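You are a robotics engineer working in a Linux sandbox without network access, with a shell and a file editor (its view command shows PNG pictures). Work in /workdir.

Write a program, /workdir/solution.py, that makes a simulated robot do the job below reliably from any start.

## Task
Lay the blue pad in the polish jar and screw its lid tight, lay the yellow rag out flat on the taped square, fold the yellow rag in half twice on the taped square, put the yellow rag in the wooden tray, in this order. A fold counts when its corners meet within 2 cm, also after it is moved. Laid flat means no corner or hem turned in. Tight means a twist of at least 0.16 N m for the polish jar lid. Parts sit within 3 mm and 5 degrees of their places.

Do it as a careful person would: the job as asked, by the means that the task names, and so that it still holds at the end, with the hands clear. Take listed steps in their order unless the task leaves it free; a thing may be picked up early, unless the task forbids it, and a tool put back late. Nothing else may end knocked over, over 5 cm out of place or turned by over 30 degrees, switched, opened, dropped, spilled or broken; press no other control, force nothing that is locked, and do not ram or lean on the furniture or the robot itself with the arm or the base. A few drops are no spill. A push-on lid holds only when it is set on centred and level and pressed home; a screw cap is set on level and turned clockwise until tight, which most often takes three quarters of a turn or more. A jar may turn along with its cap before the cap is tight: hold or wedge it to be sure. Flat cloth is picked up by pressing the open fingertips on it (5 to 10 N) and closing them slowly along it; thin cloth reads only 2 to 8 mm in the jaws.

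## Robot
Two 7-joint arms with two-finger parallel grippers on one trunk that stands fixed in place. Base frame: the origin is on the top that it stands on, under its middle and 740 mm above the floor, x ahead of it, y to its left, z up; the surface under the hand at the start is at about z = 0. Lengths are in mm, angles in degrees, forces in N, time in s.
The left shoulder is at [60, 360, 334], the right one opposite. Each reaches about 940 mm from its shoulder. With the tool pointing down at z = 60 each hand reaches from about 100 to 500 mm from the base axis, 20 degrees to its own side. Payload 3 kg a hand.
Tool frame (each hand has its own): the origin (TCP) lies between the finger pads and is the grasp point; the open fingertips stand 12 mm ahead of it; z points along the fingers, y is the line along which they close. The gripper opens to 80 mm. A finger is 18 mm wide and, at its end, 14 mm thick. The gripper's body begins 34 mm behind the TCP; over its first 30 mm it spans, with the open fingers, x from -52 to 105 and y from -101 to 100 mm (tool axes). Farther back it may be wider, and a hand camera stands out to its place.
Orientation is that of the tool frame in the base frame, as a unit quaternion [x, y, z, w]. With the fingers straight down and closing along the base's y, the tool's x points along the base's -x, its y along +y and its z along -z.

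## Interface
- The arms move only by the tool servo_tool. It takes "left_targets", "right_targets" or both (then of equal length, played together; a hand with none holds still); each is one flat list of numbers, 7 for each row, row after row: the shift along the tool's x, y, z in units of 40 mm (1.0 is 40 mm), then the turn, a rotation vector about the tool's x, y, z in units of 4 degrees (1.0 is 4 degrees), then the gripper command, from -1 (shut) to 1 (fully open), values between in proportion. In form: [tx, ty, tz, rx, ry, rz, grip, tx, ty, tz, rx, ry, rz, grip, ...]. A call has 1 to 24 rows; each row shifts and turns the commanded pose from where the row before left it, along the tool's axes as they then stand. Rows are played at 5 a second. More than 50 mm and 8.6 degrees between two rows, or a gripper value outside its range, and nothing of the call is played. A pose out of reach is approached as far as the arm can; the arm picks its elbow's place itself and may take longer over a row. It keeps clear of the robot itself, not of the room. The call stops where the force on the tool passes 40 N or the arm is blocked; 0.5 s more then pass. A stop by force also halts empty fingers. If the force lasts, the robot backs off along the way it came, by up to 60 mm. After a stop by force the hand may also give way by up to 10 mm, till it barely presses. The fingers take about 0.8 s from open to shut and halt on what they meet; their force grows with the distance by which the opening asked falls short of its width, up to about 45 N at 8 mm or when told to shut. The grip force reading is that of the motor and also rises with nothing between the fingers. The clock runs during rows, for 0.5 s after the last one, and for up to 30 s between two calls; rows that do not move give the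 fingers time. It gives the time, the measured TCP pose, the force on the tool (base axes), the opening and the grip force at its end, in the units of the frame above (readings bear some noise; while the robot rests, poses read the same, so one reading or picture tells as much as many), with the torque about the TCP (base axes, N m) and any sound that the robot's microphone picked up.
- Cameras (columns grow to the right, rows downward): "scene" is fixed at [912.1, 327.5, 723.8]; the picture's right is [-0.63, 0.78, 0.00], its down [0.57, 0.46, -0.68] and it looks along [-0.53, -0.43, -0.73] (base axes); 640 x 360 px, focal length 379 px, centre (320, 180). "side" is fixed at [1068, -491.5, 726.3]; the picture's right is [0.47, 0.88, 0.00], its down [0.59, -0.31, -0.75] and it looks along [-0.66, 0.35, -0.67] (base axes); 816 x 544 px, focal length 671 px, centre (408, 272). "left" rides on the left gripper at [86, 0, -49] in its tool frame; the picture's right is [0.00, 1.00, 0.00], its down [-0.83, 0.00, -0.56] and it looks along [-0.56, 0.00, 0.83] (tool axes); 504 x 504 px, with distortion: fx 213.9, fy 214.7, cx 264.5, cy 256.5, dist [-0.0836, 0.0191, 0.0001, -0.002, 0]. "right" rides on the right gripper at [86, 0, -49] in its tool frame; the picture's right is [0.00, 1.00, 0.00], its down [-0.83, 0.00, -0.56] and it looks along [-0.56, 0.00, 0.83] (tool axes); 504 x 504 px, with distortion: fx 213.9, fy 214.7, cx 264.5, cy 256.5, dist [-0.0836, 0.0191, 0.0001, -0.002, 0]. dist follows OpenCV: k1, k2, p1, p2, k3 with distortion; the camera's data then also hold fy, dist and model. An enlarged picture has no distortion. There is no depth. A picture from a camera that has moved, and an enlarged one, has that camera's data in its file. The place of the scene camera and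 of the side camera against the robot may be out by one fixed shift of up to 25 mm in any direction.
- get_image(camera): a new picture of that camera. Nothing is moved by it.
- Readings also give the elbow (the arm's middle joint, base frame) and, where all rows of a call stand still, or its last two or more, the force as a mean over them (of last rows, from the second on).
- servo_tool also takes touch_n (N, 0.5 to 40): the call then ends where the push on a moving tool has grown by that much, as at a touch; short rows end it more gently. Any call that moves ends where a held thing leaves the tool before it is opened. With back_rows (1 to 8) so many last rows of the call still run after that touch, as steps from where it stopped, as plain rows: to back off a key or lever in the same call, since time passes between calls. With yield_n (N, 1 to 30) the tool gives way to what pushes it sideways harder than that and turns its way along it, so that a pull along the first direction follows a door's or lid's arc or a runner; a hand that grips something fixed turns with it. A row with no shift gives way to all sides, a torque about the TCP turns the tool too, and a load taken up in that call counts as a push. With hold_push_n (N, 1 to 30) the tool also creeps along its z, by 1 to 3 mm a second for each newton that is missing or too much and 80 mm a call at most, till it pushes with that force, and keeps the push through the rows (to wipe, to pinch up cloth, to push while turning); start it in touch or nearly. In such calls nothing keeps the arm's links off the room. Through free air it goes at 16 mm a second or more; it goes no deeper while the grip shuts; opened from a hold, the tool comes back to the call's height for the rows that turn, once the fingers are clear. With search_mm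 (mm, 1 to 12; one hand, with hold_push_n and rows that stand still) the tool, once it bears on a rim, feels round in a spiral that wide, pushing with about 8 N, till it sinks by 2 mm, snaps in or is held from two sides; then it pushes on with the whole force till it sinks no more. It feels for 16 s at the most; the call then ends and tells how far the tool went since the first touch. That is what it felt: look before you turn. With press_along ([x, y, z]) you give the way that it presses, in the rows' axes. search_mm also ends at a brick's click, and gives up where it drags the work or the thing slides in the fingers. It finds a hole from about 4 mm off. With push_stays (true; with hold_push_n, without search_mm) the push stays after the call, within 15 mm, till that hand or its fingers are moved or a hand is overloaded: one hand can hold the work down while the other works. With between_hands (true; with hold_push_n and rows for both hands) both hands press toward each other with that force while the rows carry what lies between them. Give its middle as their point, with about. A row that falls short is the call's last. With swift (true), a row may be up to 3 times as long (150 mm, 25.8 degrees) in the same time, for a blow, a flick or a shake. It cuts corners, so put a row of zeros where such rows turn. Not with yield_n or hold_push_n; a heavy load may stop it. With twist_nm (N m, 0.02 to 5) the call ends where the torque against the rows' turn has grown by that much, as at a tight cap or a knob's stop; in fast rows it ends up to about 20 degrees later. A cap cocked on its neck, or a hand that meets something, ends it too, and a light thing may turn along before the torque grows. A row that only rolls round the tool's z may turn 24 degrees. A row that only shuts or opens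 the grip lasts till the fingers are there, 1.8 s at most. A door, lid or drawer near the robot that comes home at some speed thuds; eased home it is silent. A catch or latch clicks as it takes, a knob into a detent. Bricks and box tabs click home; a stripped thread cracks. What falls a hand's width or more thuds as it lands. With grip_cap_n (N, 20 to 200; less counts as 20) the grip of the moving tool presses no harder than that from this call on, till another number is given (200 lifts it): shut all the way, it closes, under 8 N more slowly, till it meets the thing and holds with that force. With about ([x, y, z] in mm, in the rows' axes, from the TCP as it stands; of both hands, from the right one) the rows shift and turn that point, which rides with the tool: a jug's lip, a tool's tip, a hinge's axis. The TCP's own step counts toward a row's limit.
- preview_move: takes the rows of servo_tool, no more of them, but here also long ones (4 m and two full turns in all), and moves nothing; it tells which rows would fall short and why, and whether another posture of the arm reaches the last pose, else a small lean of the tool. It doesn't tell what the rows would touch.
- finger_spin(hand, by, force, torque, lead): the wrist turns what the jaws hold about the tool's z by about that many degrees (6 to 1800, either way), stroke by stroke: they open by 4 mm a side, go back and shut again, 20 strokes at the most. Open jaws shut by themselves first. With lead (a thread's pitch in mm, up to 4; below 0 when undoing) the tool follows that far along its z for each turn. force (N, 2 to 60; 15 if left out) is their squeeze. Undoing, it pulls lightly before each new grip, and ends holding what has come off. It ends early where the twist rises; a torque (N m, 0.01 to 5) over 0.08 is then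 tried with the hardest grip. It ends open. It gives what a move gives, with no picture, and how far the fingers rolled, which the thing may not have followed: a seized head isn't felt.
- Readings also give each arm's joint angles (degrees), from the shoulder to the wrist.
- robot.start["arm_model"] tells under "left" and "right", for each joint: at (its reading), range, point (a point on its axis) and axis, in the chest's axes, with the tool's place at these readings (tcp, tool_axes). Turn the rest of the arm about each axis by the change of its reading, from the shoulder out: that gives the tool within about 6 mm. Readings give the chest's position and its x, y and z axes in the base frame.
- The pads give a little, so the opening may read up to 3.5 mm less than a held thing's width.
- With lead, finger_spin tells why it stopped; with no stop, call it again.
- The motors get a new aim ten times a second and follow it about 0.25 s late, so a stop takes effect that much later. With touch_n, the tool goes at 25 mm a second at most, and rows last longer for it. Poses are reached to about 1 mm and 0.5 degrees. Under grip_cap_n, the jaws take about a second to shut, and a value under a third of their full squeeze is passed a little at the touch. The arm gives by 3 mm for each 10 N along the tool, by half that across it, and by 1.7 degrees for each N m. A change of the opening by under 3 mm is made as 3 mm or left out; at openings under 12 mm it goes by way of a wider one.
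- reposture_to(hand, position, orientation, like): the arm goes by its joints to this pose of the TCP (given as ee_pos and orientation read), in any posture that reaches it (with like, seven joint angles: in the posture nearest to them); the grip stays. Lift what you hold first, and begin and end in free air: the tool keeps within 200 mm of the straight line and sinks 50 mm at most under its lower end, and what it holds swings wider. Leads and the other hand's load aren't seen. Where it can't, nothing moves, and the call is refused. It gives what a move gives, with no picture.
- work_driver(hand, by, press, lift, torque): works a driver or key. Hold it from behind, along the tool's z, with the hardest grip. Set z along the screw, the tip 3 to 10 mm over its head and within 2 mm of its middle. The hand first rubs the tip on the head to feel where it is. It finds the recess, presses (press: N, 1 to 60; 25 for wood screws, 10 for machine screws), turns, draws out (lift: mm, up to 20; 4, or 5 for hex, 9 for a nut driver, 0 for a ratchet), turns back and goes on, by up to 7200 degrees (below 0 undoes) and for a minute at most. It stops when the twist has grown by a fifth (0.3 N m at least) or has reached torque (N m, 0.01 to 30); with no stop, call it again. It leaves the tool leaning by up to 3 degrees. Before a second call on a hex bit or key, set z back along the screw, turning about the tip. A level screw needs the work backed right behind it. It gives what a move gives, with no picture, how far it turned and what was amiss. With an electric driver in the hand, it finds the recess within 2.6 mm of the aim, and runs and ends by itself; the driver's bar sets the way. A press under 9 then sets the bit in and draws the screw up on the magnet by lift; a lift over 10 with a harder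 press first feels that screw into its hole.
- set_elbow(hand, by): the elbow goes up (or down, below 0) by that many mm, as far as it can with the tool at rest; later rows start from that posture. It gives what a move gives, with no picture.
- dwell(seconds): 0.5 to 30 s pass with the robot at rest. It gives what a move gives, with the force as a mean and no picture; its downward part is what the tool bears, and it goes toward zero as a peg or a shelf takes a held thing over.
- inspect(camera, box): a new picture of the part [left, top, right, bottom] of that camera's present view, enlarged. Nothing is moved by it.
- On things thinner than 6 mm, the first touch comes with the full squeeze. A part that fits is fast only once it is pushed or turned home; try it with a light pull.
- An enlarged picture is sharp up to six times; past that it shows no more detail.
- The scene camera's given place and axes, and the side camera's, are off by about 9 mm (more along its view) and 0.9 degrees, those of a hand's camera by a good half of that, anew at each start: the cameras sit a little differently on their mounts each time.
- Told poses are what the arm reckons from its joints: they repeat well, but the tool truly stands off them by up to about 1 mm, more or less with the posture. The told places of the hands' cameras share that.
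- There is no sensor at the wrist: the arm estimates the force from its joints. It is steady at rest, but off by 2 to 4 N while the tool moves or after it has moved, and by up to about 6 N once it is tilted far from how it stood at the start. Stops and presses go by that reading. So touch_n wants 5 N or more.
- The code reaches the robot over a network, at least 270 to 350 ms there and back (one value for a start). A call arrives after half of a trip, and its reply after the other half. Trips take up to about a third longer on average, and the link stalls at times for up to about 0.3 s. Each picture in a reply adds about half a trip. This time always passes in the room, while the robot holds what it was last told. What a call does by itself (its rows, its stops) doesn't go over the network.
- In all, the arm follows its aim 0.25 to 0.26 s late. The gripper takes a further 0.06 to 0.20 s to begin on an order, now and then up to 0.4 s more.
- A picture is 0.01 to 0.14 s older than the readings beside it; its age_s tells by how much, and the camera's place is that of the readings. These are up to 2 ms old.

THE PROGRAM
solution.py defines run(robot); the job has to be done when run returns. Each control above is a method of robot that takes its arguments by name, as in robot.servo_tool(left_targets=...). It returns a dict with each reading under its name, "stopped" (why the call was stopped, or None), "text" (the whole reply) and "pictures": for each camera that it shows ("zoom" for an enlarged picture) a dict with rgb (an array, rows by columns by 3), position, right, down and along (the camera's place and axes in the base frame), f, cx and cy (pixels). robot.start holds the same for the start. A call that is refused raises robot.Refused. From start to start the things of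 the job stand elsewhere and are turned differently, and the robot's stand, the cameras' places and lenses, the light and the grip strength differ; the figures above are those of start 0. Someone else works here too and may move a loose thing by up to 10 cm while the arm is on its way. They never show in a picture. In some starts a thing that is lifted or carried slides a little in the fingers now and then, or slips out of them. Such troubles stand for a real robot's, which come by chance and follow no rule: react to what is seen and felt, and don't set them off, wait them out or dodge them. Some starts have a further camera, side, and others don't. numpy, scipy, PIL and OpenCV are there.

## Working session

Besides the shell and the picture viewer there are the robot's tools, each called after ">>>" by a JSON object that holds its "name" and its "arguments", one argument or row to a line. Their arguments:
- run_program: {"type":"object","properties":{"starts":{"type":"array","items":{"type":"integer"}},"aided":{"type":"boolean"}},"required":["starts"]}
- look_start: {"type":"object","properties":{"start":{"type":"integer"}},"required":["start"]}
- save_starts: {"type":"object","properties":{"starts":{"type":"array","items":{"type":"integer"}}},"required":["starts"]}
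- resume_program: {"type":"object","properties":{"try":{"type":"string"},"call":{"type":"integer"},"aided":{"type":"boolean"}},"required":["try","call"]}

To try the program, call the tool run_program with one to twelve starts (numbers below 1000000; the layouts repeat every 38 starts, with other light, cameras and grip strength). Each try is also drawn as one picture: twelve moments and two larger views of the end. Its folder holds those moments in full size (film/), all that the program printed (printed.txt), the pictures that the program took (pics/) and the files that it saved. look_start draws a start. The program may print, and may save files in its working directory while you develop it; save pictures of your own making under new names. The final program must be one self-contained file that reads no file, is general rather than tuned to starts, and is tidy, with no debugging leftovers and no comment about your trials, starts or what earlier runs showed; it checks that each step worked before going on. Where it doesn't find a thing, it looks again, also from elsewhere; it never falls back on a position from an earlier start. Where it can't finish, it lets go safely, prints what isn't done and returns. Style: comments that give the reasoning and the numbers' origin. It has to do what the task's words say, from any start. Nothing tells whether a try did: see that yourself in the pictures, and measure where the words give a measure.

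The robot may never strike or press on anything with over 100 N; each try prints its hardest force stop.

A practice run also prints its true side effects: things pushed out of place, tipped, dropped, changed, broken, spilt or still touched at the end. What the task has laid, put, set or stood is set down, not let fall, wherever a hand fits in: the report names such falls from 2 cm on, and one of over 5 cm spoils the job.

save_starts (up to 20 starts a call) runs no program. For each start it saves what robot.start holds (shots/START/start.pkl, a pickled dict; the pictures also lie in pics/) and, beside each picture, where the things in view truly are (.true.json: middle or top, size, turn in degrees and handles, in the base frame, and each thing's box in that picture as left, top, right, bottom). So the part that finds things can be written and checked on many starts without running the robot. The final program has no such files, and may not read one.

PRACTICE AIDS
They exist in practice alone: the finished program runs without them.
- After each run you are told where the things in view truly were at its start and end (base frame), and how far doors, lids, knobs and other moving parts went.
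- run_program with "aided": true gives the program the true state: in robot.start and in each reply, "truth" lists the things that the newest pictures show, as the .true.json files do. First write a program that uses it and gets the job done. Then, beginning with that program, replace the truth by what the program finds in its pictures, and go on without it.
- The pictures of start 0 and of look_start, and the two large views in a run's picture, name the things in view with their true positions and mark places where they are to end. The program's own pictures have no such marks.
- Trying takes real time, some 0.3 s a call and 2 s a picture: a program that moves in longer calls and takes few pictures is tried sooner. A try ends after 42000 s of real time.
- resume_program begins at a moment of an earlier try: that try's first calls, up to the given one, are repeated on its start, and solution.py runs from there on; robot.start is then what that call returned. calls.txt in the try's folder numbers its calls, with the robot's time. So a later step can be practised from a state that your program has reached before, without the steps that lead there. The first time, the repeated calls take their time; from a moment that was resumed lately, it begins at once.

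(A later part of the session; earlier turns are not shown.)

>>> {"name": "run_program", "arguments": {
  "starts": [0,1,2,3,4,5,6,7,8,10,13,14],
  "aided": true
}}

```text
start 0: the program crashed; ended at 0 s after 0 calls; force stops 0; side effects: none; picture: runs/015_start0/film.png
truly, at the start (base frame, mm): polish jar middle [467.0, 188.0, 38.0], turned 161.0 degrees; blue polish pad middle [542.0, 163.0, 20.0], turned 161.0 degrees; polish jar lid middle [649.0, 168.0, 16.0], turned 90.0 degrees; yellow rag middle [472.0, -135.0, 19.0], its own corners [[579.0, -167.0, 1.0], [546.0, -86.0, 1.0], [496.0, -42.0, 24.0], [334.0, -226.0, 2.0]], 29% lying open; taped square top [480.0, -140.0, 0.0], turned 90.0 degrees; wooden tray top [545.0, -499.0, 6.0], turned 83.0 degrees; polish board middle [542.0, 163.0, 6.0], turned 161.0 degrees; wooden tray middle [545.0, -499.0, 20.0], turned 83.0 degrees
truly, at the end (base frame, mm): polish jar middle [467.0, 188.0, 38.0], turned 161.0 degrees; blue polish pad middle [542.0, 163.0, 20.0], turned 161.0 degrees; polish jar lid middle [649.0, 168.0, 16.0], turned 90.0 degrees; yellow rag middle [472.0, -135.0, 19.0], its own corners [[579.0, -167.0, 1.0], [546.0, -86.0, 1.0], [496.0, -42.0, 24.0], [334.0, -226.0, 2.0]], 29% lying open; taped square top [480.0, -140.0, 0.0], turned 90.0 degrees; wooden tray top [545.0, -499.0, 6.0], turned 83.0 degrees; polish board middle [542.0, 163.0, 6.0], turned 161.0 degrees; wooden tray middle [545.0, -499.0, 20.0], turned 83.0 degrees
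Traceback (most recent call last):
  File "solution.py", line 434, in run
    g=Rig(robot); s=start_no(); e=Eyes(g)
                    ~~~~~~~~^^
  File "solution.py", line 386, in start_no
    def start_no(): return int(os.getcwd().split('start')[-1].split('_')[0])
                               ^^
NameError: name 'os' is not defined. Did you forget to import 'os'?

start 1: the program crashed; ended at 0 s after 0 calls; force stops 0; side effects: none; picture: runs/015_start1/film.png
truly, at the start (base frame, mm): polish jar middle [427.0, 193.0, 38.0], turned 164.0 degrees; blue polish pad middle [635.0, 179.0, 15.0], turned 50.0 degrees; polish jar lid middle [605.0, 108.0, 15.0], turned 114.0 degrees; yellow rag middle [472.0, -135.0, 19.0], its own corners [[579.0, -167.0, 1.0], [546.0, -86.0, 1.0], [496.0, -42.0, 24.0], [334.0, -226.0, 2.0]], 29% lying open; taped square top [480.0, -140.0, 0.0], turned 90.0 degrees; wooden tray top [479.0, -508.0, 6.0], turned 102.0 degrees; polish board middle [504.0, 171.0, 6.0], turned 164.0 degrees; wooden tray middle [479.0, -508.0, 20.0], turned 102.0 degrees
truly, at the end (base frame, mm): polish jar middle [427.0, 193.0, 38.0], turned 164.0 degrees; blue polish pad middle [635.0, 179.0, 15.0], turned 50.0 degrees; polish jar lid middle [605.0, 108.0, 15.0], turned 114.0 degrees; yellow rag middle [472.0, -135.0, 19.0], its own corners [[579.0, -167.0, 1.0], [546.0, -86.0, 1.0], [496.0, -42.0, 24.0], [334.0, -226.0, 2.0]], 29% lying open; taped square top [480.0, -140.0, 0.0], turned 90.0 degrees; wooden tray top [479.0, -508.0, 6.0], turned 102.0 degrees; polish board middle [504.0, 171.0, 6.0], turned 164.0 degrees; wooden tray middle [479.0, -508.0, 20.0], turned 102.0 degrees
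Traceback (most recent call last):
  File "solution.py", line 434, in run
    g=Rig(robot); s=start_no(); e=Eyes(g)
                    ~~~~~~~~^^
  File "solution.py", line 386, in start_no
    def start_no(): return int(os.getcwd().split('start')[-1].split('_')[0])
                               ^^
NameError: name 'os' is not defined. Did you forget to import 'os'?

start 2: the program crashed; ended at 0 s after 0 calls; force stops 0; side effects: none; picture: runs/015_start2/film.png
truly, at the start (base frame, mm): polish jar middle [461.0, 175.0, 38.0], turned 174.0 degrees; blue polish pad middle [541.0, 166.0, 20.0], turned 174.0 degrees; polish jar lid middle [622.0, 178.0, 19.0], turned -51.0 degrees; yellow rag middle [472.0, -135.0, 19.0], its own corners [[579.0, -167.0, 1.0], [546.0, -86.0, 1.0], [496.0, -42.0, 24.0], [334.0, -226.0, 2.0]], 29% lying open; taped square top [480.0, -140.0, 0.0], turned 90.0 degrees; wooden tray top [473.0, -491.0, 6.0], turned 90.0 degrees; polish board middle [541.0, 166.0, 6.0], turned 174.0 degrees; wooden tray middle [473.0, -491.0, 20.0], turned 90.0 degrees
truly, at the end (base frame, mm): polish jar middle [461.0, 175.0, 38.0], turned 174.0 degrees; blue polish pad middle [541.0, 166.0, 20.0], turned 174.0 degrees; polish jar lid middle [622.0, 178.0, 19.0], turned -51.0 degrees; yellow rag middle [472.0, -135.0, 19.0], its own corners [[579.0, -167.0, 1.0], [546.0, -86.0, 1.0], [496.0, -42.0, 24.0], [334.0, -226.0, 2.0]], 29% lying open; taped square top [480.0, -140.0, 0.0], turned 90.0 degrees; wooden tray top [473.0, -491.0, 6.0], turned 90.0 degrees; polish board middle [541.0, 166.0, 6.0], turned 174.0 degrees; wooden tray middle [473.0, -491.0, 20.0], turned 90.0 degrees
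Traceback (most recent call last):
  File "solution.py", line 434, in run
    g=Rig(robot); s=start_no(); e=Eyes(g)
                    ~~~~~~~~^^
  File "solution.py", line 386, in start_no
    def start_no(): return int(os.getcwd().split('start')[-1].split('_')[0])
                               ^^
NameError: name 'os' is not defined. Did you forget to import 'os'?

start 3: the program crashed; ended at 0 s after 0 calls; force stops 0; side effects: none; picture: runs/015_start3/film.png
truly, at the start (base frame, mm): polish jar middle [451.0, 167.0, 38.0], turned 174.0 degrees; blue polish pad middle [530.0, 159.0, 20.0], turned 174.0 degrees; polish jar lid middle [632.0, 188.0, 16.0], turned -35.0 degrees; yellow rag middle [472.0, -135.0, 19.0], its own corners [[579.0, -167.0, 1.0], [546.0, -86.0, 1.0], [496.0, -42.0, 24.0], [334.0, -226.0, 2.0]], 29% lying open; taped square top [480.0, -140.0, 0.0], turned 90.0 degrees; wooden tray top [524.0, -503.0, 6.0], turned 92.0 degrees; polish board middle [530.0, 159.0, 6.0], turned 174.0 degrees; wooden tray middle [524.0, -503.0, 20.0], turned 92.0 degrees
truly, at the end (base frame, mm): polish jar middle [451.0, 167.0, 38.0], turned 174.0 degrees; blue polish pad middle [530.0, 159.0, 20.0], turned 174.0 degrees; polish jar lid middle [632.0, 188.0, 16.0], turned -35.0 degrees; yellow rag middle [472.0, -135.0, 19.0], its own corners [[579.0, -167.0, 1.0], [546.0, -86.0, 1.0], [496.0, -42.0, 24.0], [334.0, -226.0, 2.0]], 29% lying open; taped square top [480.0, -140.0, 0.0], turned 90.0 degrees; wooden tray top [524.0, -503.0, 6.0], turned 92.0 degrees; polish board middle [530.0, 159.0, 6.0], turned 174.0 degrees; wooden tray middle [524.0, -503.0, 20.0], turned 92.0 degrees
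Traceback (most recent call last):
  File "solution.py", line 434, in run
    g=Rig(robot); s=start_no(); e=Eyes(g)
                    ~~~~~~~~^^
  File "solution.py", line 386, in start_no
    def start_no(): return int(os.getcwd().split('start')[-1].split('_')[0])
                               ^^
NameError: name 'os' is not defined. Did you forget to import 'os'?

start 4: the program crashed; ended at 0 s after 0 calls; force stops 0; side effects: none; picture: runs/015_start4/film.png
truly, at the start (base frame, mm): polish jar middle [424.0, 187.0, 38.0], turned 173.0 degrees; blue polish pad middle [504.0, 177.0, 20.0], turned 173.0 degrees; polish jar lid middle [605.0, 199.0, 17.0], turned -16.0 degrees; yellow rag middle [472.0, -135.0, 19.0], its own corners [[579.0, -167.0, 1.0], [546.0, -86.0, 1.0], [496.0, -42.0, 24.0], [334.0, -226.0, 2.0]], 29% lying open; taped square top [480.0, -140.0, 0.0], turned 90.0 degrees; wooden tray top [534.0, -507.0, 6.0], turned 85.0 degrees; polish board middle [504.0, 177.0, 6.0], turned 173.0 degrees; wooden tray middle [534.0, -507.0, 20.0], turned 85.0 degrees
truly, at the end (base frame, mm): polish jar middle [424.0, 187.0, 38.0], turned 173.0 degrees; blue polish pad middle [504.0, 177.0, 20.0], turned 173.0 degrees; polish jar lid middle [605.0, 199.0, 17.0], turned -16.0 degrees; yellow rag middle [472.0, -135.0, 19.0], its own corners [[579.0, -167.0, 1.0], [546.0, -86.0, 1.0], [496.0, -42.0, 24.0], [334.0, -226.0, 2.0]], 29% lying open; taped square top [480.0, -140.0, 0.0], turned 90.0 degrees; wooden tray top [534.0, -507.0, 6.0], turned 85.0 degrees; polish board middle [504.0, 177.0, 6.0], turned 173.0 degrees; wooden tray middle [534.0, -507.0, 20.0], turned 85.0 degrees
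Traceback (most recent call last):
  File "solution.py", line 434, in run
    g=Rig(robot); s=start_no(); e=Eyes(g)
                    ~~~~~~~~^^
  File "solution.py", line 386, in start_no
    def start_no(): return int(os.getcwd().split('start')[-1].split('_')[0])
                               ^^
NameError: name 'os' is not defined. Did you forget to import 'os'?

start 5: the program crashed; ended at 0 s after 0 calls; force stops 0; side effects: none; picture: runs/015_start5/film.png
truly, at the start (base frame, mm): polish jar middle [460.0, 180.0, 38.0], turned 164.0 degrees; blue polish pad middle [537.0, 157.0, 20.0], turned 164.0 degrees; polish jar lid middle [650.0, 158.0, 15.0], turned -65.0 degrees; yellow rag middle [472.0, -135.0, 19.0], its own corners [[579.0, -167.0, 1.0], [546.0, -86.0, 1.0], [496.0, -42.0, 24.0], [334.0, -226.0, 2.0]], 29% lying open; taped square top [480.0, -140.0, 0.0], turned 90.0 degrees; wooden tray top [474.0, -490.0, 6.0], turned 93.0 degrees; polish board middle [537.0, 157.0, 6.0], turned 164.0 degrees; wooden tray middle [474.0, -490.0, 20.0], turned 93.0 degrees
truly, at the end (base frame, mm): polish jar middle [460.0, 180.0, 38.0], turned 164.0 degrees; blue polish pad middle [537.0, 157.0, 20.0], turned 164.0 degrees; polish jar lid middle [650.0, 158.0, 15.0], turned -65.0 degrees; yellow rag middle [472.0, -135.0, 19.0], its own corners [[579.0, -167.0, 1.0], [546.0, -86.0, 1.0], [496.0, -42.0, 24.0], [334.0, -226.0, 2.0]], 29% lying open; taped square top [480.0, -140.0, 0.0], turned 90.0 degrees; wooden tray top [474.0, -490.0, 6.0], turned 93.0 degrees; polish board middle [537.0, 157.0, 6.0], turned 164.0 degrees; wooden tray middle [474.0, -490.0, 20.0], turned 93.0 degrees
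Traceback (most recent call last):
  File "solution.py", line 434, in run
    g=Rig(robot); s=start_no(); e=Eyes(g)
                    ~~~~~~~~^^
  File "solution.py", line 386, in start_no
    def start_no(): return int(os.getcwd().split('start')[-1].split('_')[0])
                               ^^
NameError: name 'os' is not defined. Did you forget to import 'os'?

start 6: the program crashed; ended at 0 s after 0 calls; force stops 0; side effects: none; picture: runs/015_start6/film.png
truly, at the start (base frame, mm): polish jar middle [465.0, 148.0, 38.0], turned -163.0 degrees; blue polish pad middle [541.0, 171.0, 20.0], turned -163.0 degrees; polish jar lid middle [646.0, 196.0, 19.0], turned 62.0 degrees; yellow rag middle [472.0, -135.0, 19.0], its own corners [[579.0, -167.0, 1.0], [546.0, -86.0, 1.0], [496.0, -42.0, 24.0], [334.0, -226.0, 2.0]], 29% lying open; taped square top [480.0, -140.0, 0.0], turned 90.0 degrees; wooden tray top [526.0, -499.0, 6.0], turned 98.0 degrees; polish board middle [541.0, 171.0, 6.0], turned -163.0 degrees; wooden tray middle [526.0, -499.0, 20.0], turned 98.0 degrees
truly, at the end (base frame, mm): polish jar middle [465.0, 148.0, 38.0], turned -163.0 degrees; blue polish pad middle [541.0, 171.0, 20.0], turned -163.0 degrees; polish jar lid middle [646.0, 196.0, 19.0], turned 62.0 degrees; yellow rag middle [472.0, -135.0, 19.0], its own corners [[579.0, -167.0, 1.0], [546.0, -86.0, 1.0], [496.0, -42.0, 24.0], [334.0, -226.0, 2.0]], 29% lying open; taped square top [480.0, -140.0, 0.0], turned 90.0 degrees; wooden tray top [526.0, -499.0, 6.0], turned 98.0 degrees; polish board middle [541.0, 171.0, 6.0], turned -163.0 degrees; wooden tray middle [526.0, -499.0, 20.0], turned 98.0 degrees
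Traceback (most recent call last):
  File "solution.py", line 434, in run
    g=Rig(robot); s=start_no(); e=Eyes(g)
                    ~~~~~~~~^^
  File "solution.py", line 386, in start_no
    def start_no(): return int(os.getcwd().split('start')[-1].split('_')[0])
                               ^^
NameError: name 'os' is not defined. Did you forget to import 'os'?

start 7: the program crashed; ended at 0 s after 0 calls; force stops 0; side effects: none; picture: runs/015_start7/film.png
truly, at the start (base frame, mm): polish jar middle [433.0, 179.0, 38.0], turned 180.0 degrees; blue polish pad middle [513.0, 178.0, 20.0], turned 180.0 degrees; polish jar lid middle [633.0, 178.0, 18.0], turned -163.0 degrees; yellow rag middle [472.0, -135.0, 19.0], its own corners [[579.0, -167.0, 1.0], [546.0, -86.0, 1.0], [496.0, -42.0, 24.0], [334.0, -226.0, 2.0]], 29% lying open; taped square top [480.0, -140.0, 0.0], turned 90.0 degrees; wooden tray top [570.0, -493.0, 6.0], turned 87.0 degrees; polish board middle [513.0, 178.0, 6.0], turned 180.0 degrees; wooden tray middle [570.0, -493.0, 20.0], turned 87.0 degrees
truly, at the end (base frame, mm): polish jar middle [433.0, 179.0, 38.0], turned 180.0 degrees; blue polish pad middle [513.0, 178.0, 20.0], turned 180.0 degrees; polish jar lid middle [633.0, 178.0, 18.0], turned -163.0 degrees; yellow rag middle [472.0, -135.0, 19.0], its own corners [[579.0, -167.0, 1.0], [546.0, -86.0, 1.0], [496.0, -42.0, 24.0], [334.0, -226.0, 2.0]], 29% lying open; taped square top [480.0, -140.0, 0.0], turned 90.0 degrees; wooden tray top [570.0, -493.0, 6.0], turned 87.0 degrees; polish board middle [513.0, 178.0, 6.0], turned 180.0 degrees; wooden tray middle [570.0, -493.0, 20.0], turned 87.0 degrees
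Traceback (most recent call last):
  File "solution.py", line 434, in run
    g=Rig(robot); s=start_no(); e=Eyes(g)
                    ~~~~~~~~^^
  File "solution.py", line 386, in start_no
    def start_no(): return int(os.getcwd().split('start')[-1].split('_')[0])
                               ^^
NameError: name 'os' is not defined. Did you forget to import 'os'?

start 8: the program crashed; ended at 0 s after 0 calls; force stops 0; side effects: none; picture: runs/015_start8/film.png
truly, at the start (base frame, mm): polish jar middle [427.0, 191.0, 38.0], turned 173.0 degrees; blue polish pad middle [506.0, 181.0, 20.0], turned 173.0 degrees; polish jar lid middle [618.0, 124.0, 14.0], turned 142.0 degrees; yellow rag middle [472.0, -135.0, 19.0], its own corners [[579.0, -167.0, 1.0], [546.0, -86.0, 1.0], [496.0, -42.0, 24.0], [334.0, -226.0, 2.0]], 29% lying open; taped square top [480.0, -140.0, 0.0], turned 90.0 degrees; wooden tray top [561.0, -490.0, 6.0], turned 86.0 degrees; polish board middle [506.0, 181.0, 6.0], turned 173.0 degrees; wooden tray middle [561.0, -490.0, 20.0], turned 86.0 degrees
truly, at the end (base frame, mm): polish jar middle [427.0, 191.0, 38.0], turned 173.0 degrees; blue polish pad middle [506.0, 181.0, 20.0], turned 173.0 degrees; polish jar lid middle [618.0, 124.0, 14.0], turned 142.0 degrees; yellow rag middle [472.0, -135.0, 19.0], its own corners [[579.0, -167.0, 1.0], [546.0, -86.0, 1.0], [496.0, -42.0, 24.0], [334.0, -226.0, 2.0]], 29% lying open; taped square top [480.0, -140.0, 0.0], turned 90.0 degrees; wooden tray top [561.0, -490.0, 6.0], turned 86.0 degrees; polish board middle [506.0, 181.0, 6.0], turned 173.0 degrees; wooden tray middle [561.0, -490.0, 20.0], turned 86.0 degrees
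Traceback (most recent call last):
  File "solution.py", line 434, in run
    g=Rig(robot); s=start_no(); e=Eyes(g)
                    ~~~~~~~~^^
  File "solution.py", line 386, in start_no
    def start_no(): return int(os.getcwd().split('start')[-1].split('_')[0])
                               ^^
NameError: name 'os' is not defined. Did you forget to import 'os'?

start 10: the program crashed; ended at 0 s after 0 calls; force stops 0; side effects: none; picture: runs/015_start10/film.png
truly, at the start (base frame, mm): polish jar middle [503.0, 168.0, 38.0], turned -175.0 degrees; blue polish pad middle [583.0, 175.0, 20.0], turned -175.0 degrees; polish jar lid middle [662.0, 182.0, 19.0], turned -175.0 degrees; yellow rag middle [472.0, -135.0, 19.0], its own corners [[579.0, -167.0, 1.0], [546.0, -86.0, 1.0], [496.0, -42.0, 24.0], [334.0, -226.0, 2.0]], 29% lying open; taped square top [480.0, -140.0, 0.0], turned 90.0 degrees; wooden tray top [567.0, -492.0, 6.0], turned 91.0 degrees; polish board middle [583.0, 175.0, 6.0], turned -175.0 degrees; wooden tray middle [567.0, -492.0, 20.0], turned 91.0 degrees
truly, at the end (base frame, mm): polish jar middle [503.0, 168.0, 38.0], turned -175.0 degrees; blue polish pad middle [583.0, 175.0, 20.0], turned -175.0 degrees; polish jar lid middle [662.0, 182.0, 19.0], turned -175.0 degrees; yellow rag middle [472.0, -135.0, 19.0], its own corners [[579.0, -167.0, 1.0], [546.0, -86.0, 1.0], [496.0, -42.0, 24.0], [334.0, -226.0, 2.0]], 29% lying open; taped square top [480.0, -140.0, 0.0], turned 90.0 degrees; wooden tray top [567.0, -492.0, 6.0], turned 91.0 degrees; polish board middle [583.0, 175.0, 6.0], turned -175.0 degrees; wooden tray middle [567.0, -492.0, 20.0], turned 91.0 degrees
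Traceback (most recent call last):
  File "solution.py", line 434, in run
    g=Rig(robot); s=start_no(); e=Eyes(g)
                    ~~~~~~~~^^
  File "solution.py", line 386, in start_no
    def start_no(): return int(os.getcwd().split('start')[-1].split('_')[0])
                               ^^
NameError: name 'os' is not defined. Did you forget to import 'os'?

start 13: the program crashed; ended at 0 s after 0 calls; force stops 0; side effects: none; picture: runs/015_start13/film.png
truly, at the start (base frame, mm): polish jar middle [629.0, 94.0, 33.0], turned 82.0 degrees; blue polish pad middle [534.0, 183.0, 20.0], turned 163.0 degrees; polish jar lid middle [662.0, 181.0, 14.0], turned -101.0 degrees; yellow rag middle [472.0, -135.0, 19.0], its own corners [[579.0, -167.0, 1.0], [546.0, -86.0, 1.0], [496.0, -42.0, 24.0], [334.0, -226.0, 2.0]], 29% lying open; taped square top [480.0, -140.0, 0.0], turned 90.0 degrees; wooden tray top [498.0, -505.0, 6.0], turned 80.0 degrees; polish board middle [534.0, 183.0, 6.0], turned 163.0 degrees; wooden tray middle [498.0, -505.0, 20.0], turned 80.0 degrees
truly, at the end (base frame, mm): polish jar middle [629.0, 94.0, 33.0], turned 82.0 degrees; blue polish pad middle [534.0, 183.0, 20.0], turned 163.0 degrees; polish jar lid middle [662.0, 181.0, 14.0], turned -101.0 degrees; yellow rag middle [472.0, -135.0, 19.0], its own corners [[579.0, -167.0, 1.0], [546.0, -86.0, 1.0], [496.0, -42.0, 24.0], [334.0, -226.0, 2.0]], 29% lying open; taped square top [480.0, -140.0, 0.0], turned 90.0 degrees; wooden tray top [498.0, -505.0, 6.0], turned 80.0 degrees; polish board middle [534.0, 183.0, 6.0], turned 163.0 degrees; wooden tray middle [498.0, -505.0, 20.0], turned 80.0 degrees
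Traceback (most recent call last):
  File "solution.py", line 434, in run
    g=Rig(robot); s=start_no(); e=Eyes(g)
                    ~~~~~~~~^^
  File "solution.py", line 386, in start_no
    def start_no(): return int(os.getcwd().split('start')[-1].split('_')[0])
                               ^^
NameError: name 'os' is not defined. Did you forget to import 'os'?

start 14: the program crashed; ended at 0 s after 0 calls; force stops 0; side effects: none; picture: runs/015_start14/film.png
truly, at the start (base frame, mm): polish jar middle [446.0, 176.0, 38.0], turned 172.0 degrees; blue polish pad middle [526.0, 166.0, 20.0], turned 172.0 degrees; polish jar lid middle [610.0, 171.0, 19.0], turned 82.0 degrees; yellow rag middle [472.0, -135.0, 19.0], its own corners [[579.0, -167.0, 1.0], [546.0, -86.0, 1.0], [496.0, -42.0, 24.0], [334.0, -226.0, 2.0]], 29% lying open; taped square top [480.0, -140.0, 0.0], turned 90.0 degrees; wooden tray top [477.0, -493.0, 6.0], turned 93.0 degrees; polish board middle [526.0, 166.0, 6.0], turned 172.0 degrees; wooden tray middle [477.0, -493.0, 20.0], turned 93.0 degrees
truly, at the end (base frame, mm): polish jar middle [446.0, 176.0, 38.0], turned 172.0 degrees; blue polish pad middle [526.0, 166.0, 20.0], turned 172.0 degrees; polish jar lid middle [610.0, 171.0, 19.0], turned 82.0 degrees; yellow rag middle [472.0, -135.0, 19.0], its own corners [[579.0, -167.0, 1.0], [546.0, -86.0, 1.0], [496.0, -42.0, 24.0], [334.0, -226.0, 2.0]], 29% lying open; taped square top [480.0, -140.0, 0.0], turned 90.0 degrees; wooden tray top [477.0, -493.0, 6.0], turned 93.0 degrees; polish board middle [526.0, 166.0, 6.0], turned 172.0 degrees; wooden tray middle [477.0, -493.0, 20.0], turned 93.0 degrees
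Traceback (most recent call last):
  File "solution.py", line 434, in run
    g=Rig(robot); s=start_no(); e=Eyes(g)
                    ~~~~~~~~^^
  File "solution.py", line 386, in start_no
    def start_no(): return int(os.getcwd().split('start')[-1].split('_')[0])
                               ^^
NameError: name 'os' is not defined. Did you forget to import 'os'?
```

```bash
cd /workdir && ls && ls src runs | head -100 && cat build.sh && for f in head geo view tape; do echo "=== $f"; cat src/$f.py; done
```

```text
build.sh
cams.py
devlib.py
mont.py
pics
runs
shots
solution.py
src
start0
strip.py
summ.py
t_cal.py
t_rag.py
vis.py
zm.sh
runs:
003_start0
004_start0
004_start1
004_start2
004_start3
004_start4
004_start5
005_start0
005_start1
005_start10
005_start13
005_start14
005_start2
005_start3
005_start4
005_start5
005_start6
005_start7
005_start8
006_start2
007_start0
007_start1
007_start10
007_start13
007_start14
007_start2
007_start3
007_start4
007_start5
007_start6
007_start7
007_start8
008_start0
008_start1
008_start10
008_start13
008_start14
008_start16
008_start17
008_start2
008_start26
008_start32
008_start6
008_start9
009_start2
010_start0
010_start1
010_start10
010_start13
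010_start14
010_start2
010_start3
010_start4
010_start5
010_start6
010_start7
010_start8
011_start1
012_start1
013_start1
014_start2
014_start6
014_start9
015_start0
015_start1
015_start10
015_start13
015_start14
015_start2
015_start3
015_start4
015_start5
015_start6
015_start7
015_start8

src:
core0.py
dev.py
e1.py
e2.py
e3.py
e4.py
e5.py
e6.py
e7.py
e7a.py
e8.py
e9.py
eyes.py
geo.py
head.py
ragsee.py
rig.py
tape.py
view.py
#!/bin/bash
cat "$@" > /workdir/solution.py
=== head
import cv2
import numpy as np
from scipy import ndimage
from scipy.optimize import least_squares
from scipy.spatial.transform import Rotation as Rot

=== geo
HANDS = ("left", "right")
UP = np.array([0.0, 0.0, 1.0])


def heading(degrees):
    """Unit vectors on the table for these angles from the x axis."""
    radians = np.radians(degrees)
    return np.stack([np.cos(radians), np.sin(radians)], -1)


def bearing(vector):
    return float(np.degrees(np.arctan2(vector[1], vector[0])))


def wrap(degrees, middle=0.0):
    return (degrees - middle + 180) % 360 - 180 + middle


def length(vector):
    return float(np.linalg.norm(vector))


def unit(vector):
    return np.asarray(vector, float) / max(length(vector), 1e-9)


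def at(xy, z):
    return np.array([xy[0], xy[1], z], float)


def turn(axis, degrees):
    return Rot.from_rotvec(unit(axis) * degrees, degrees=True).as_matrix()


def down(yaw, pitch=0.0):
    """The tool pointing down, with its camera on the side opposite to `yaw` and the jaws
    closing across it. A pitch above 0 tips the fingers toward the camera's side."""
    return turn(UP, yaw) @ turn((0, 1, 0), pitch) @ np.diag([-1.0, 1.0, -1.0])
=== view
class View:
    """One picture with its camera. `mount` (3 angles in degrees, 3 shifts in mm, in
    the camera's axes) corrects the told pose for the way the camera really sits."""

    def __init__(self, picture, mount=None):
        self.rgb = np.asarray(picture["rgb"], np.float32)
        self.told_axes = np.column_stack([picture[k] for k in ("right", "down", "along")])
        self.told_pos = np.array(picture["position"], float)
        self.focal = np.array([picture["f"], picture.get("fy", picture["f"])], float)
        self.centre = np.array([picture["cx"], picture["cy"]], float)
        self.dist = np.array(picture.get("dist", np.zeros(5)), float)
        self.remount(np.zeros(6) if mount is None else mount)

    def remount(self, mount):
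        self.axes = self.told_axes @ Rot.from_rotvec(mount[:3], degrees=True).as_matrix()
        self.pos = self.told_pos + self.told_axes @ mount[3:]

    def project(self, points):
        local = (np.asarray(points, float) - self.pos) @ self.axes
        depth = np.maximum(local[..., 2], 1e-3)
        x, y = local[..., 0] / depth, local[..., 1] / depth
        k1, k2, p1, p2, k3 = self.dist
        r2 = np.minimum(x * x + y * y, 6.0)  # the lens model holds only inside the picture
        k = 1 + k1 * r2 + k2 * r2 ** 2 + k3 * r2 ** 3
        bent = np.stack([x * k + 2 * p1 * x * y + p2 * (r2 + 2 * x * x),
                         y * k + p1 * (r2 + 2 * y * y) + 2 * p2 * x * y], -1)
        return np.clip(bent * self.focal + self.centre, -1e4, 1e4)

    def flat_pixels(self, pixels):
        """Pixels as directions [x, y, 1] in the camera's axes."""
        bent = ((np.asarray(pixels, float) - self.centre) / self.focal).reshape(-1, 1, 2)
        flat = cv2.undistortPointsIter(bent, np.eye(3), self.dist, None, None,
                                       (cv2.TERM_CRITERIA_COUNT, 30, 0)).reshape(-1, 2)
        return np.column_stack([flat, np.ones(len(flat))])

    def on_plane(self, flat, z=0.0):
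        rays = flat @ self.axes.T
        return self.pos + rays * ((z - self.pos[2]) / rays[:, 2:])

    def sample(self, points, image=None):
        """Colours at points of the room (rows x columns x 3); 0 outside the picture."""
        pixels = self.project(points).astype(np.float32)
        return cv2.remap(self.rgb if image is None else image, pixels[..., 0], pixels[..., 1],
                         cv2.INTER_LINEAR)

    def plan(self, grid, z=0.0, image=None):
        """The picture as seen from straight above, on a Grid at height z."""
        return self.sample(grid.points(z), image)


class Grid:
    """A raster on the table: rows run along x, columns along y."""

    def __init__(self, centre, half, step=1.0):
        self.step = step
        self.origin = np.asarray(centre, float)[:2] - half
        self.shape = tuple(np.broadcast_to(np.round(2 * np.asarray(half) / step), 2).astype(int))

    def points(self, z=0.0):
        cells = np.stack(np.indices(self.shape), -1)
        return np.concatenate([self.place(cells), np.full(self.shape + (1,), z)], -1)

    def place(self, cells):
        return self.origin + np.asarray(cells, float) * self.step

    def cell(self, xy):
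        return (np.asarray(xy, float)[..., :2] - self.origin) / self.step
=== tape
def table_colour(view):
    """The mean colour of the grey top in this picture: the camera's white balance."""
    colours = view.plan(Grid((480, -100), (200, 350), 5)).reshape(-1, 3)
    grey = np.ptp(colours, axis=1) < 0.3 * colours.max(axis=1)
    colour = np.median(colours[grey], axis=0) if grey.sum() > 50 else np.ones(3)
    return colour / colour.mean()


def blueness(colours):
    """Of white-balanced colours: the top reads 0, tape and pad 0.2, rag and wood -0.3."""
    return (colours[..., 2] - colours[..., 0]) / (colours.sum(-1) + 15)


class Square:
    """The taped square: four strips, each a line normal . p = offset on the top."""

    def __init__(self, angles, offsets):
        self.angles, self.offsets = np.array(angles, float), np.array(offsets, float)

    @property
    def normals(self):
        return heading(self.angles)

    @property
    def corners(self):
        n, d = self.normals, self.offsets
        return np.array([np.linalg.solve(n[[i - 1, i]], d[[i - 1, i]]) for i in range(4)])

    @property
    def centre(self):
        return self.corners.mean(axis=0)

    @property
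    def yaw(self):
        return float(np.mean(self.angles - [0, 90, 180, 270]))

    def margin(self, points):
        """How far the outermost point lies inside the middle line of the tape."""
        return float((self.offsets - np.asarray(points)[:, :2] @ self.normals.T).min())


def find_square(views):
    """A first fit: the turn at which the blue on the top falls into two pairs of lines."""
    grid = Grid((450, -150), (330, 450), 3)
    blue = sum((blueness(v.plan(grid)) > 0.1).astype(int) for v in views)
    points = grid.place(np.argwhere(blue >= 2))
    if len(points) < 500:
        return None
    best = (0, None)
    for yaw in np.arange(-45, 45, 1.0):
        score, lines = 0, []
        for normal in heading([yaw, yaw + 90]):
            counts = np.bincount((points @ normal + 1500).astype(int), minlength=3000)
            counts = ndimage.gaussian_filter1d(counts.astype(float), 6)
            first = counts.argmax()
            score += counts[first]
            counts[max(first - 150, 0):first + 150] = 0
            score += counts.max()
            lines.append(sorted([first - 1500, counts.argmax() - 1500]))
        if score > best[0]:
            (x0, x1), (y0, y1) = lines
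            best = (score, Square(yaw + np.array([0, 90, 180, 270]), [x1, y1, -x0, -y0]))
    return best[1]


def tape_marks(view, square):
    """Where the middle of each strip shows in a picture: (directions, strip numbers)."""
    across = np.arange(-30, 30.1, 1.0)
    corners, marks, strips = square.corners, [], []
    for i, normal in enumerate(square.normals):
        along = np.linspace(corners[i], corners[(i + 1) % 4], 40)[4:-4]
        points = along[:, None] + across[None, :, None] * normal
        colours = view.sample(np.dstack([points, np.zeros(points.shape[:2])]))
        for row, colour in zip(points, colours):
            blue = blueness(colour)
            on = np.flatnonzero(blue > blue.max() / 2)
            if blue.max() < 0.13 or not 13 <= len(on) <= 26 or np.ptp(on) >= len(on):
                continue
            a, b = on[0], on[-1]
            if a < 6 or b > len(across) - 7:
                continue
            # Bare top must show on both sides, or a finger or the rag shifts the middle.
            beside = colour[[a - 6, b + 6]]
            bright = beside.sum(-1)
            if np.abs(blueness(beside)).max() > 0.05 or bright.min() < 0.8 * bright.max():
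                continue
            weight = np.clip(blue[a - 5:b + 6] / blue.max() - 0.2, 0, 0.6)
            marks.append([*(weight @ row[a - 5:b + 6] / weight.sum()), 0.0])
            strips.append(i)
    if not marks:
        return np.zeros((0, 3)), np.zeros(0, int)
    return view.flat_pixels(view.project(marks)), np.array(strips)


def calibrate(views, square):
    """Fits both hand cameras' mounts and the square, so that every picture shows the
    tape in the same place. `views` maps a hand to its pictures."""
    mounts = np.zeros((2, 6))
    spread = np.array([0.5, 0.5, 0.5, 5.0, 5.0, 10.0])  # about the stated error of a mount
    for _ in range(2):
        seen = [(k, v, *tape_marks(v, square)) for k, hand in enumerate(HANDS) for v in views[hand]]

        def misfit(x):
            lines, errors = Square(x[12:16], x[16:20]), []
            for k, view, flat, strips in seen:
                view.remount(x[6 * k:6 * k + 6])
                spots = view.on_plane(flat)
                off = (spots[:, :2] * lines.normals[strips]).sum(-1) - lines.offsets[strips]
                errors.append(off * 350 / np.linalg.norm(spots - view.pos, axis=1))
            return np.concatenate(errors + [(x[:12].reshape(2, 6) / spread).ravel() * 0.5])

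        fit = least_squares(misfit, np.r_[mounts.ravel(), square.angles, square.offsets],
                            loss="soft_l1", f_scale=0.7)
        mounts, square = fit.x[:12].reshape(2, 6), Square(fit.x[12:16], fit.x[16:20])
        errors = misfit(fit.x)[:-12]
    return dict(zip(HANDS, mounts)), square, errors
```

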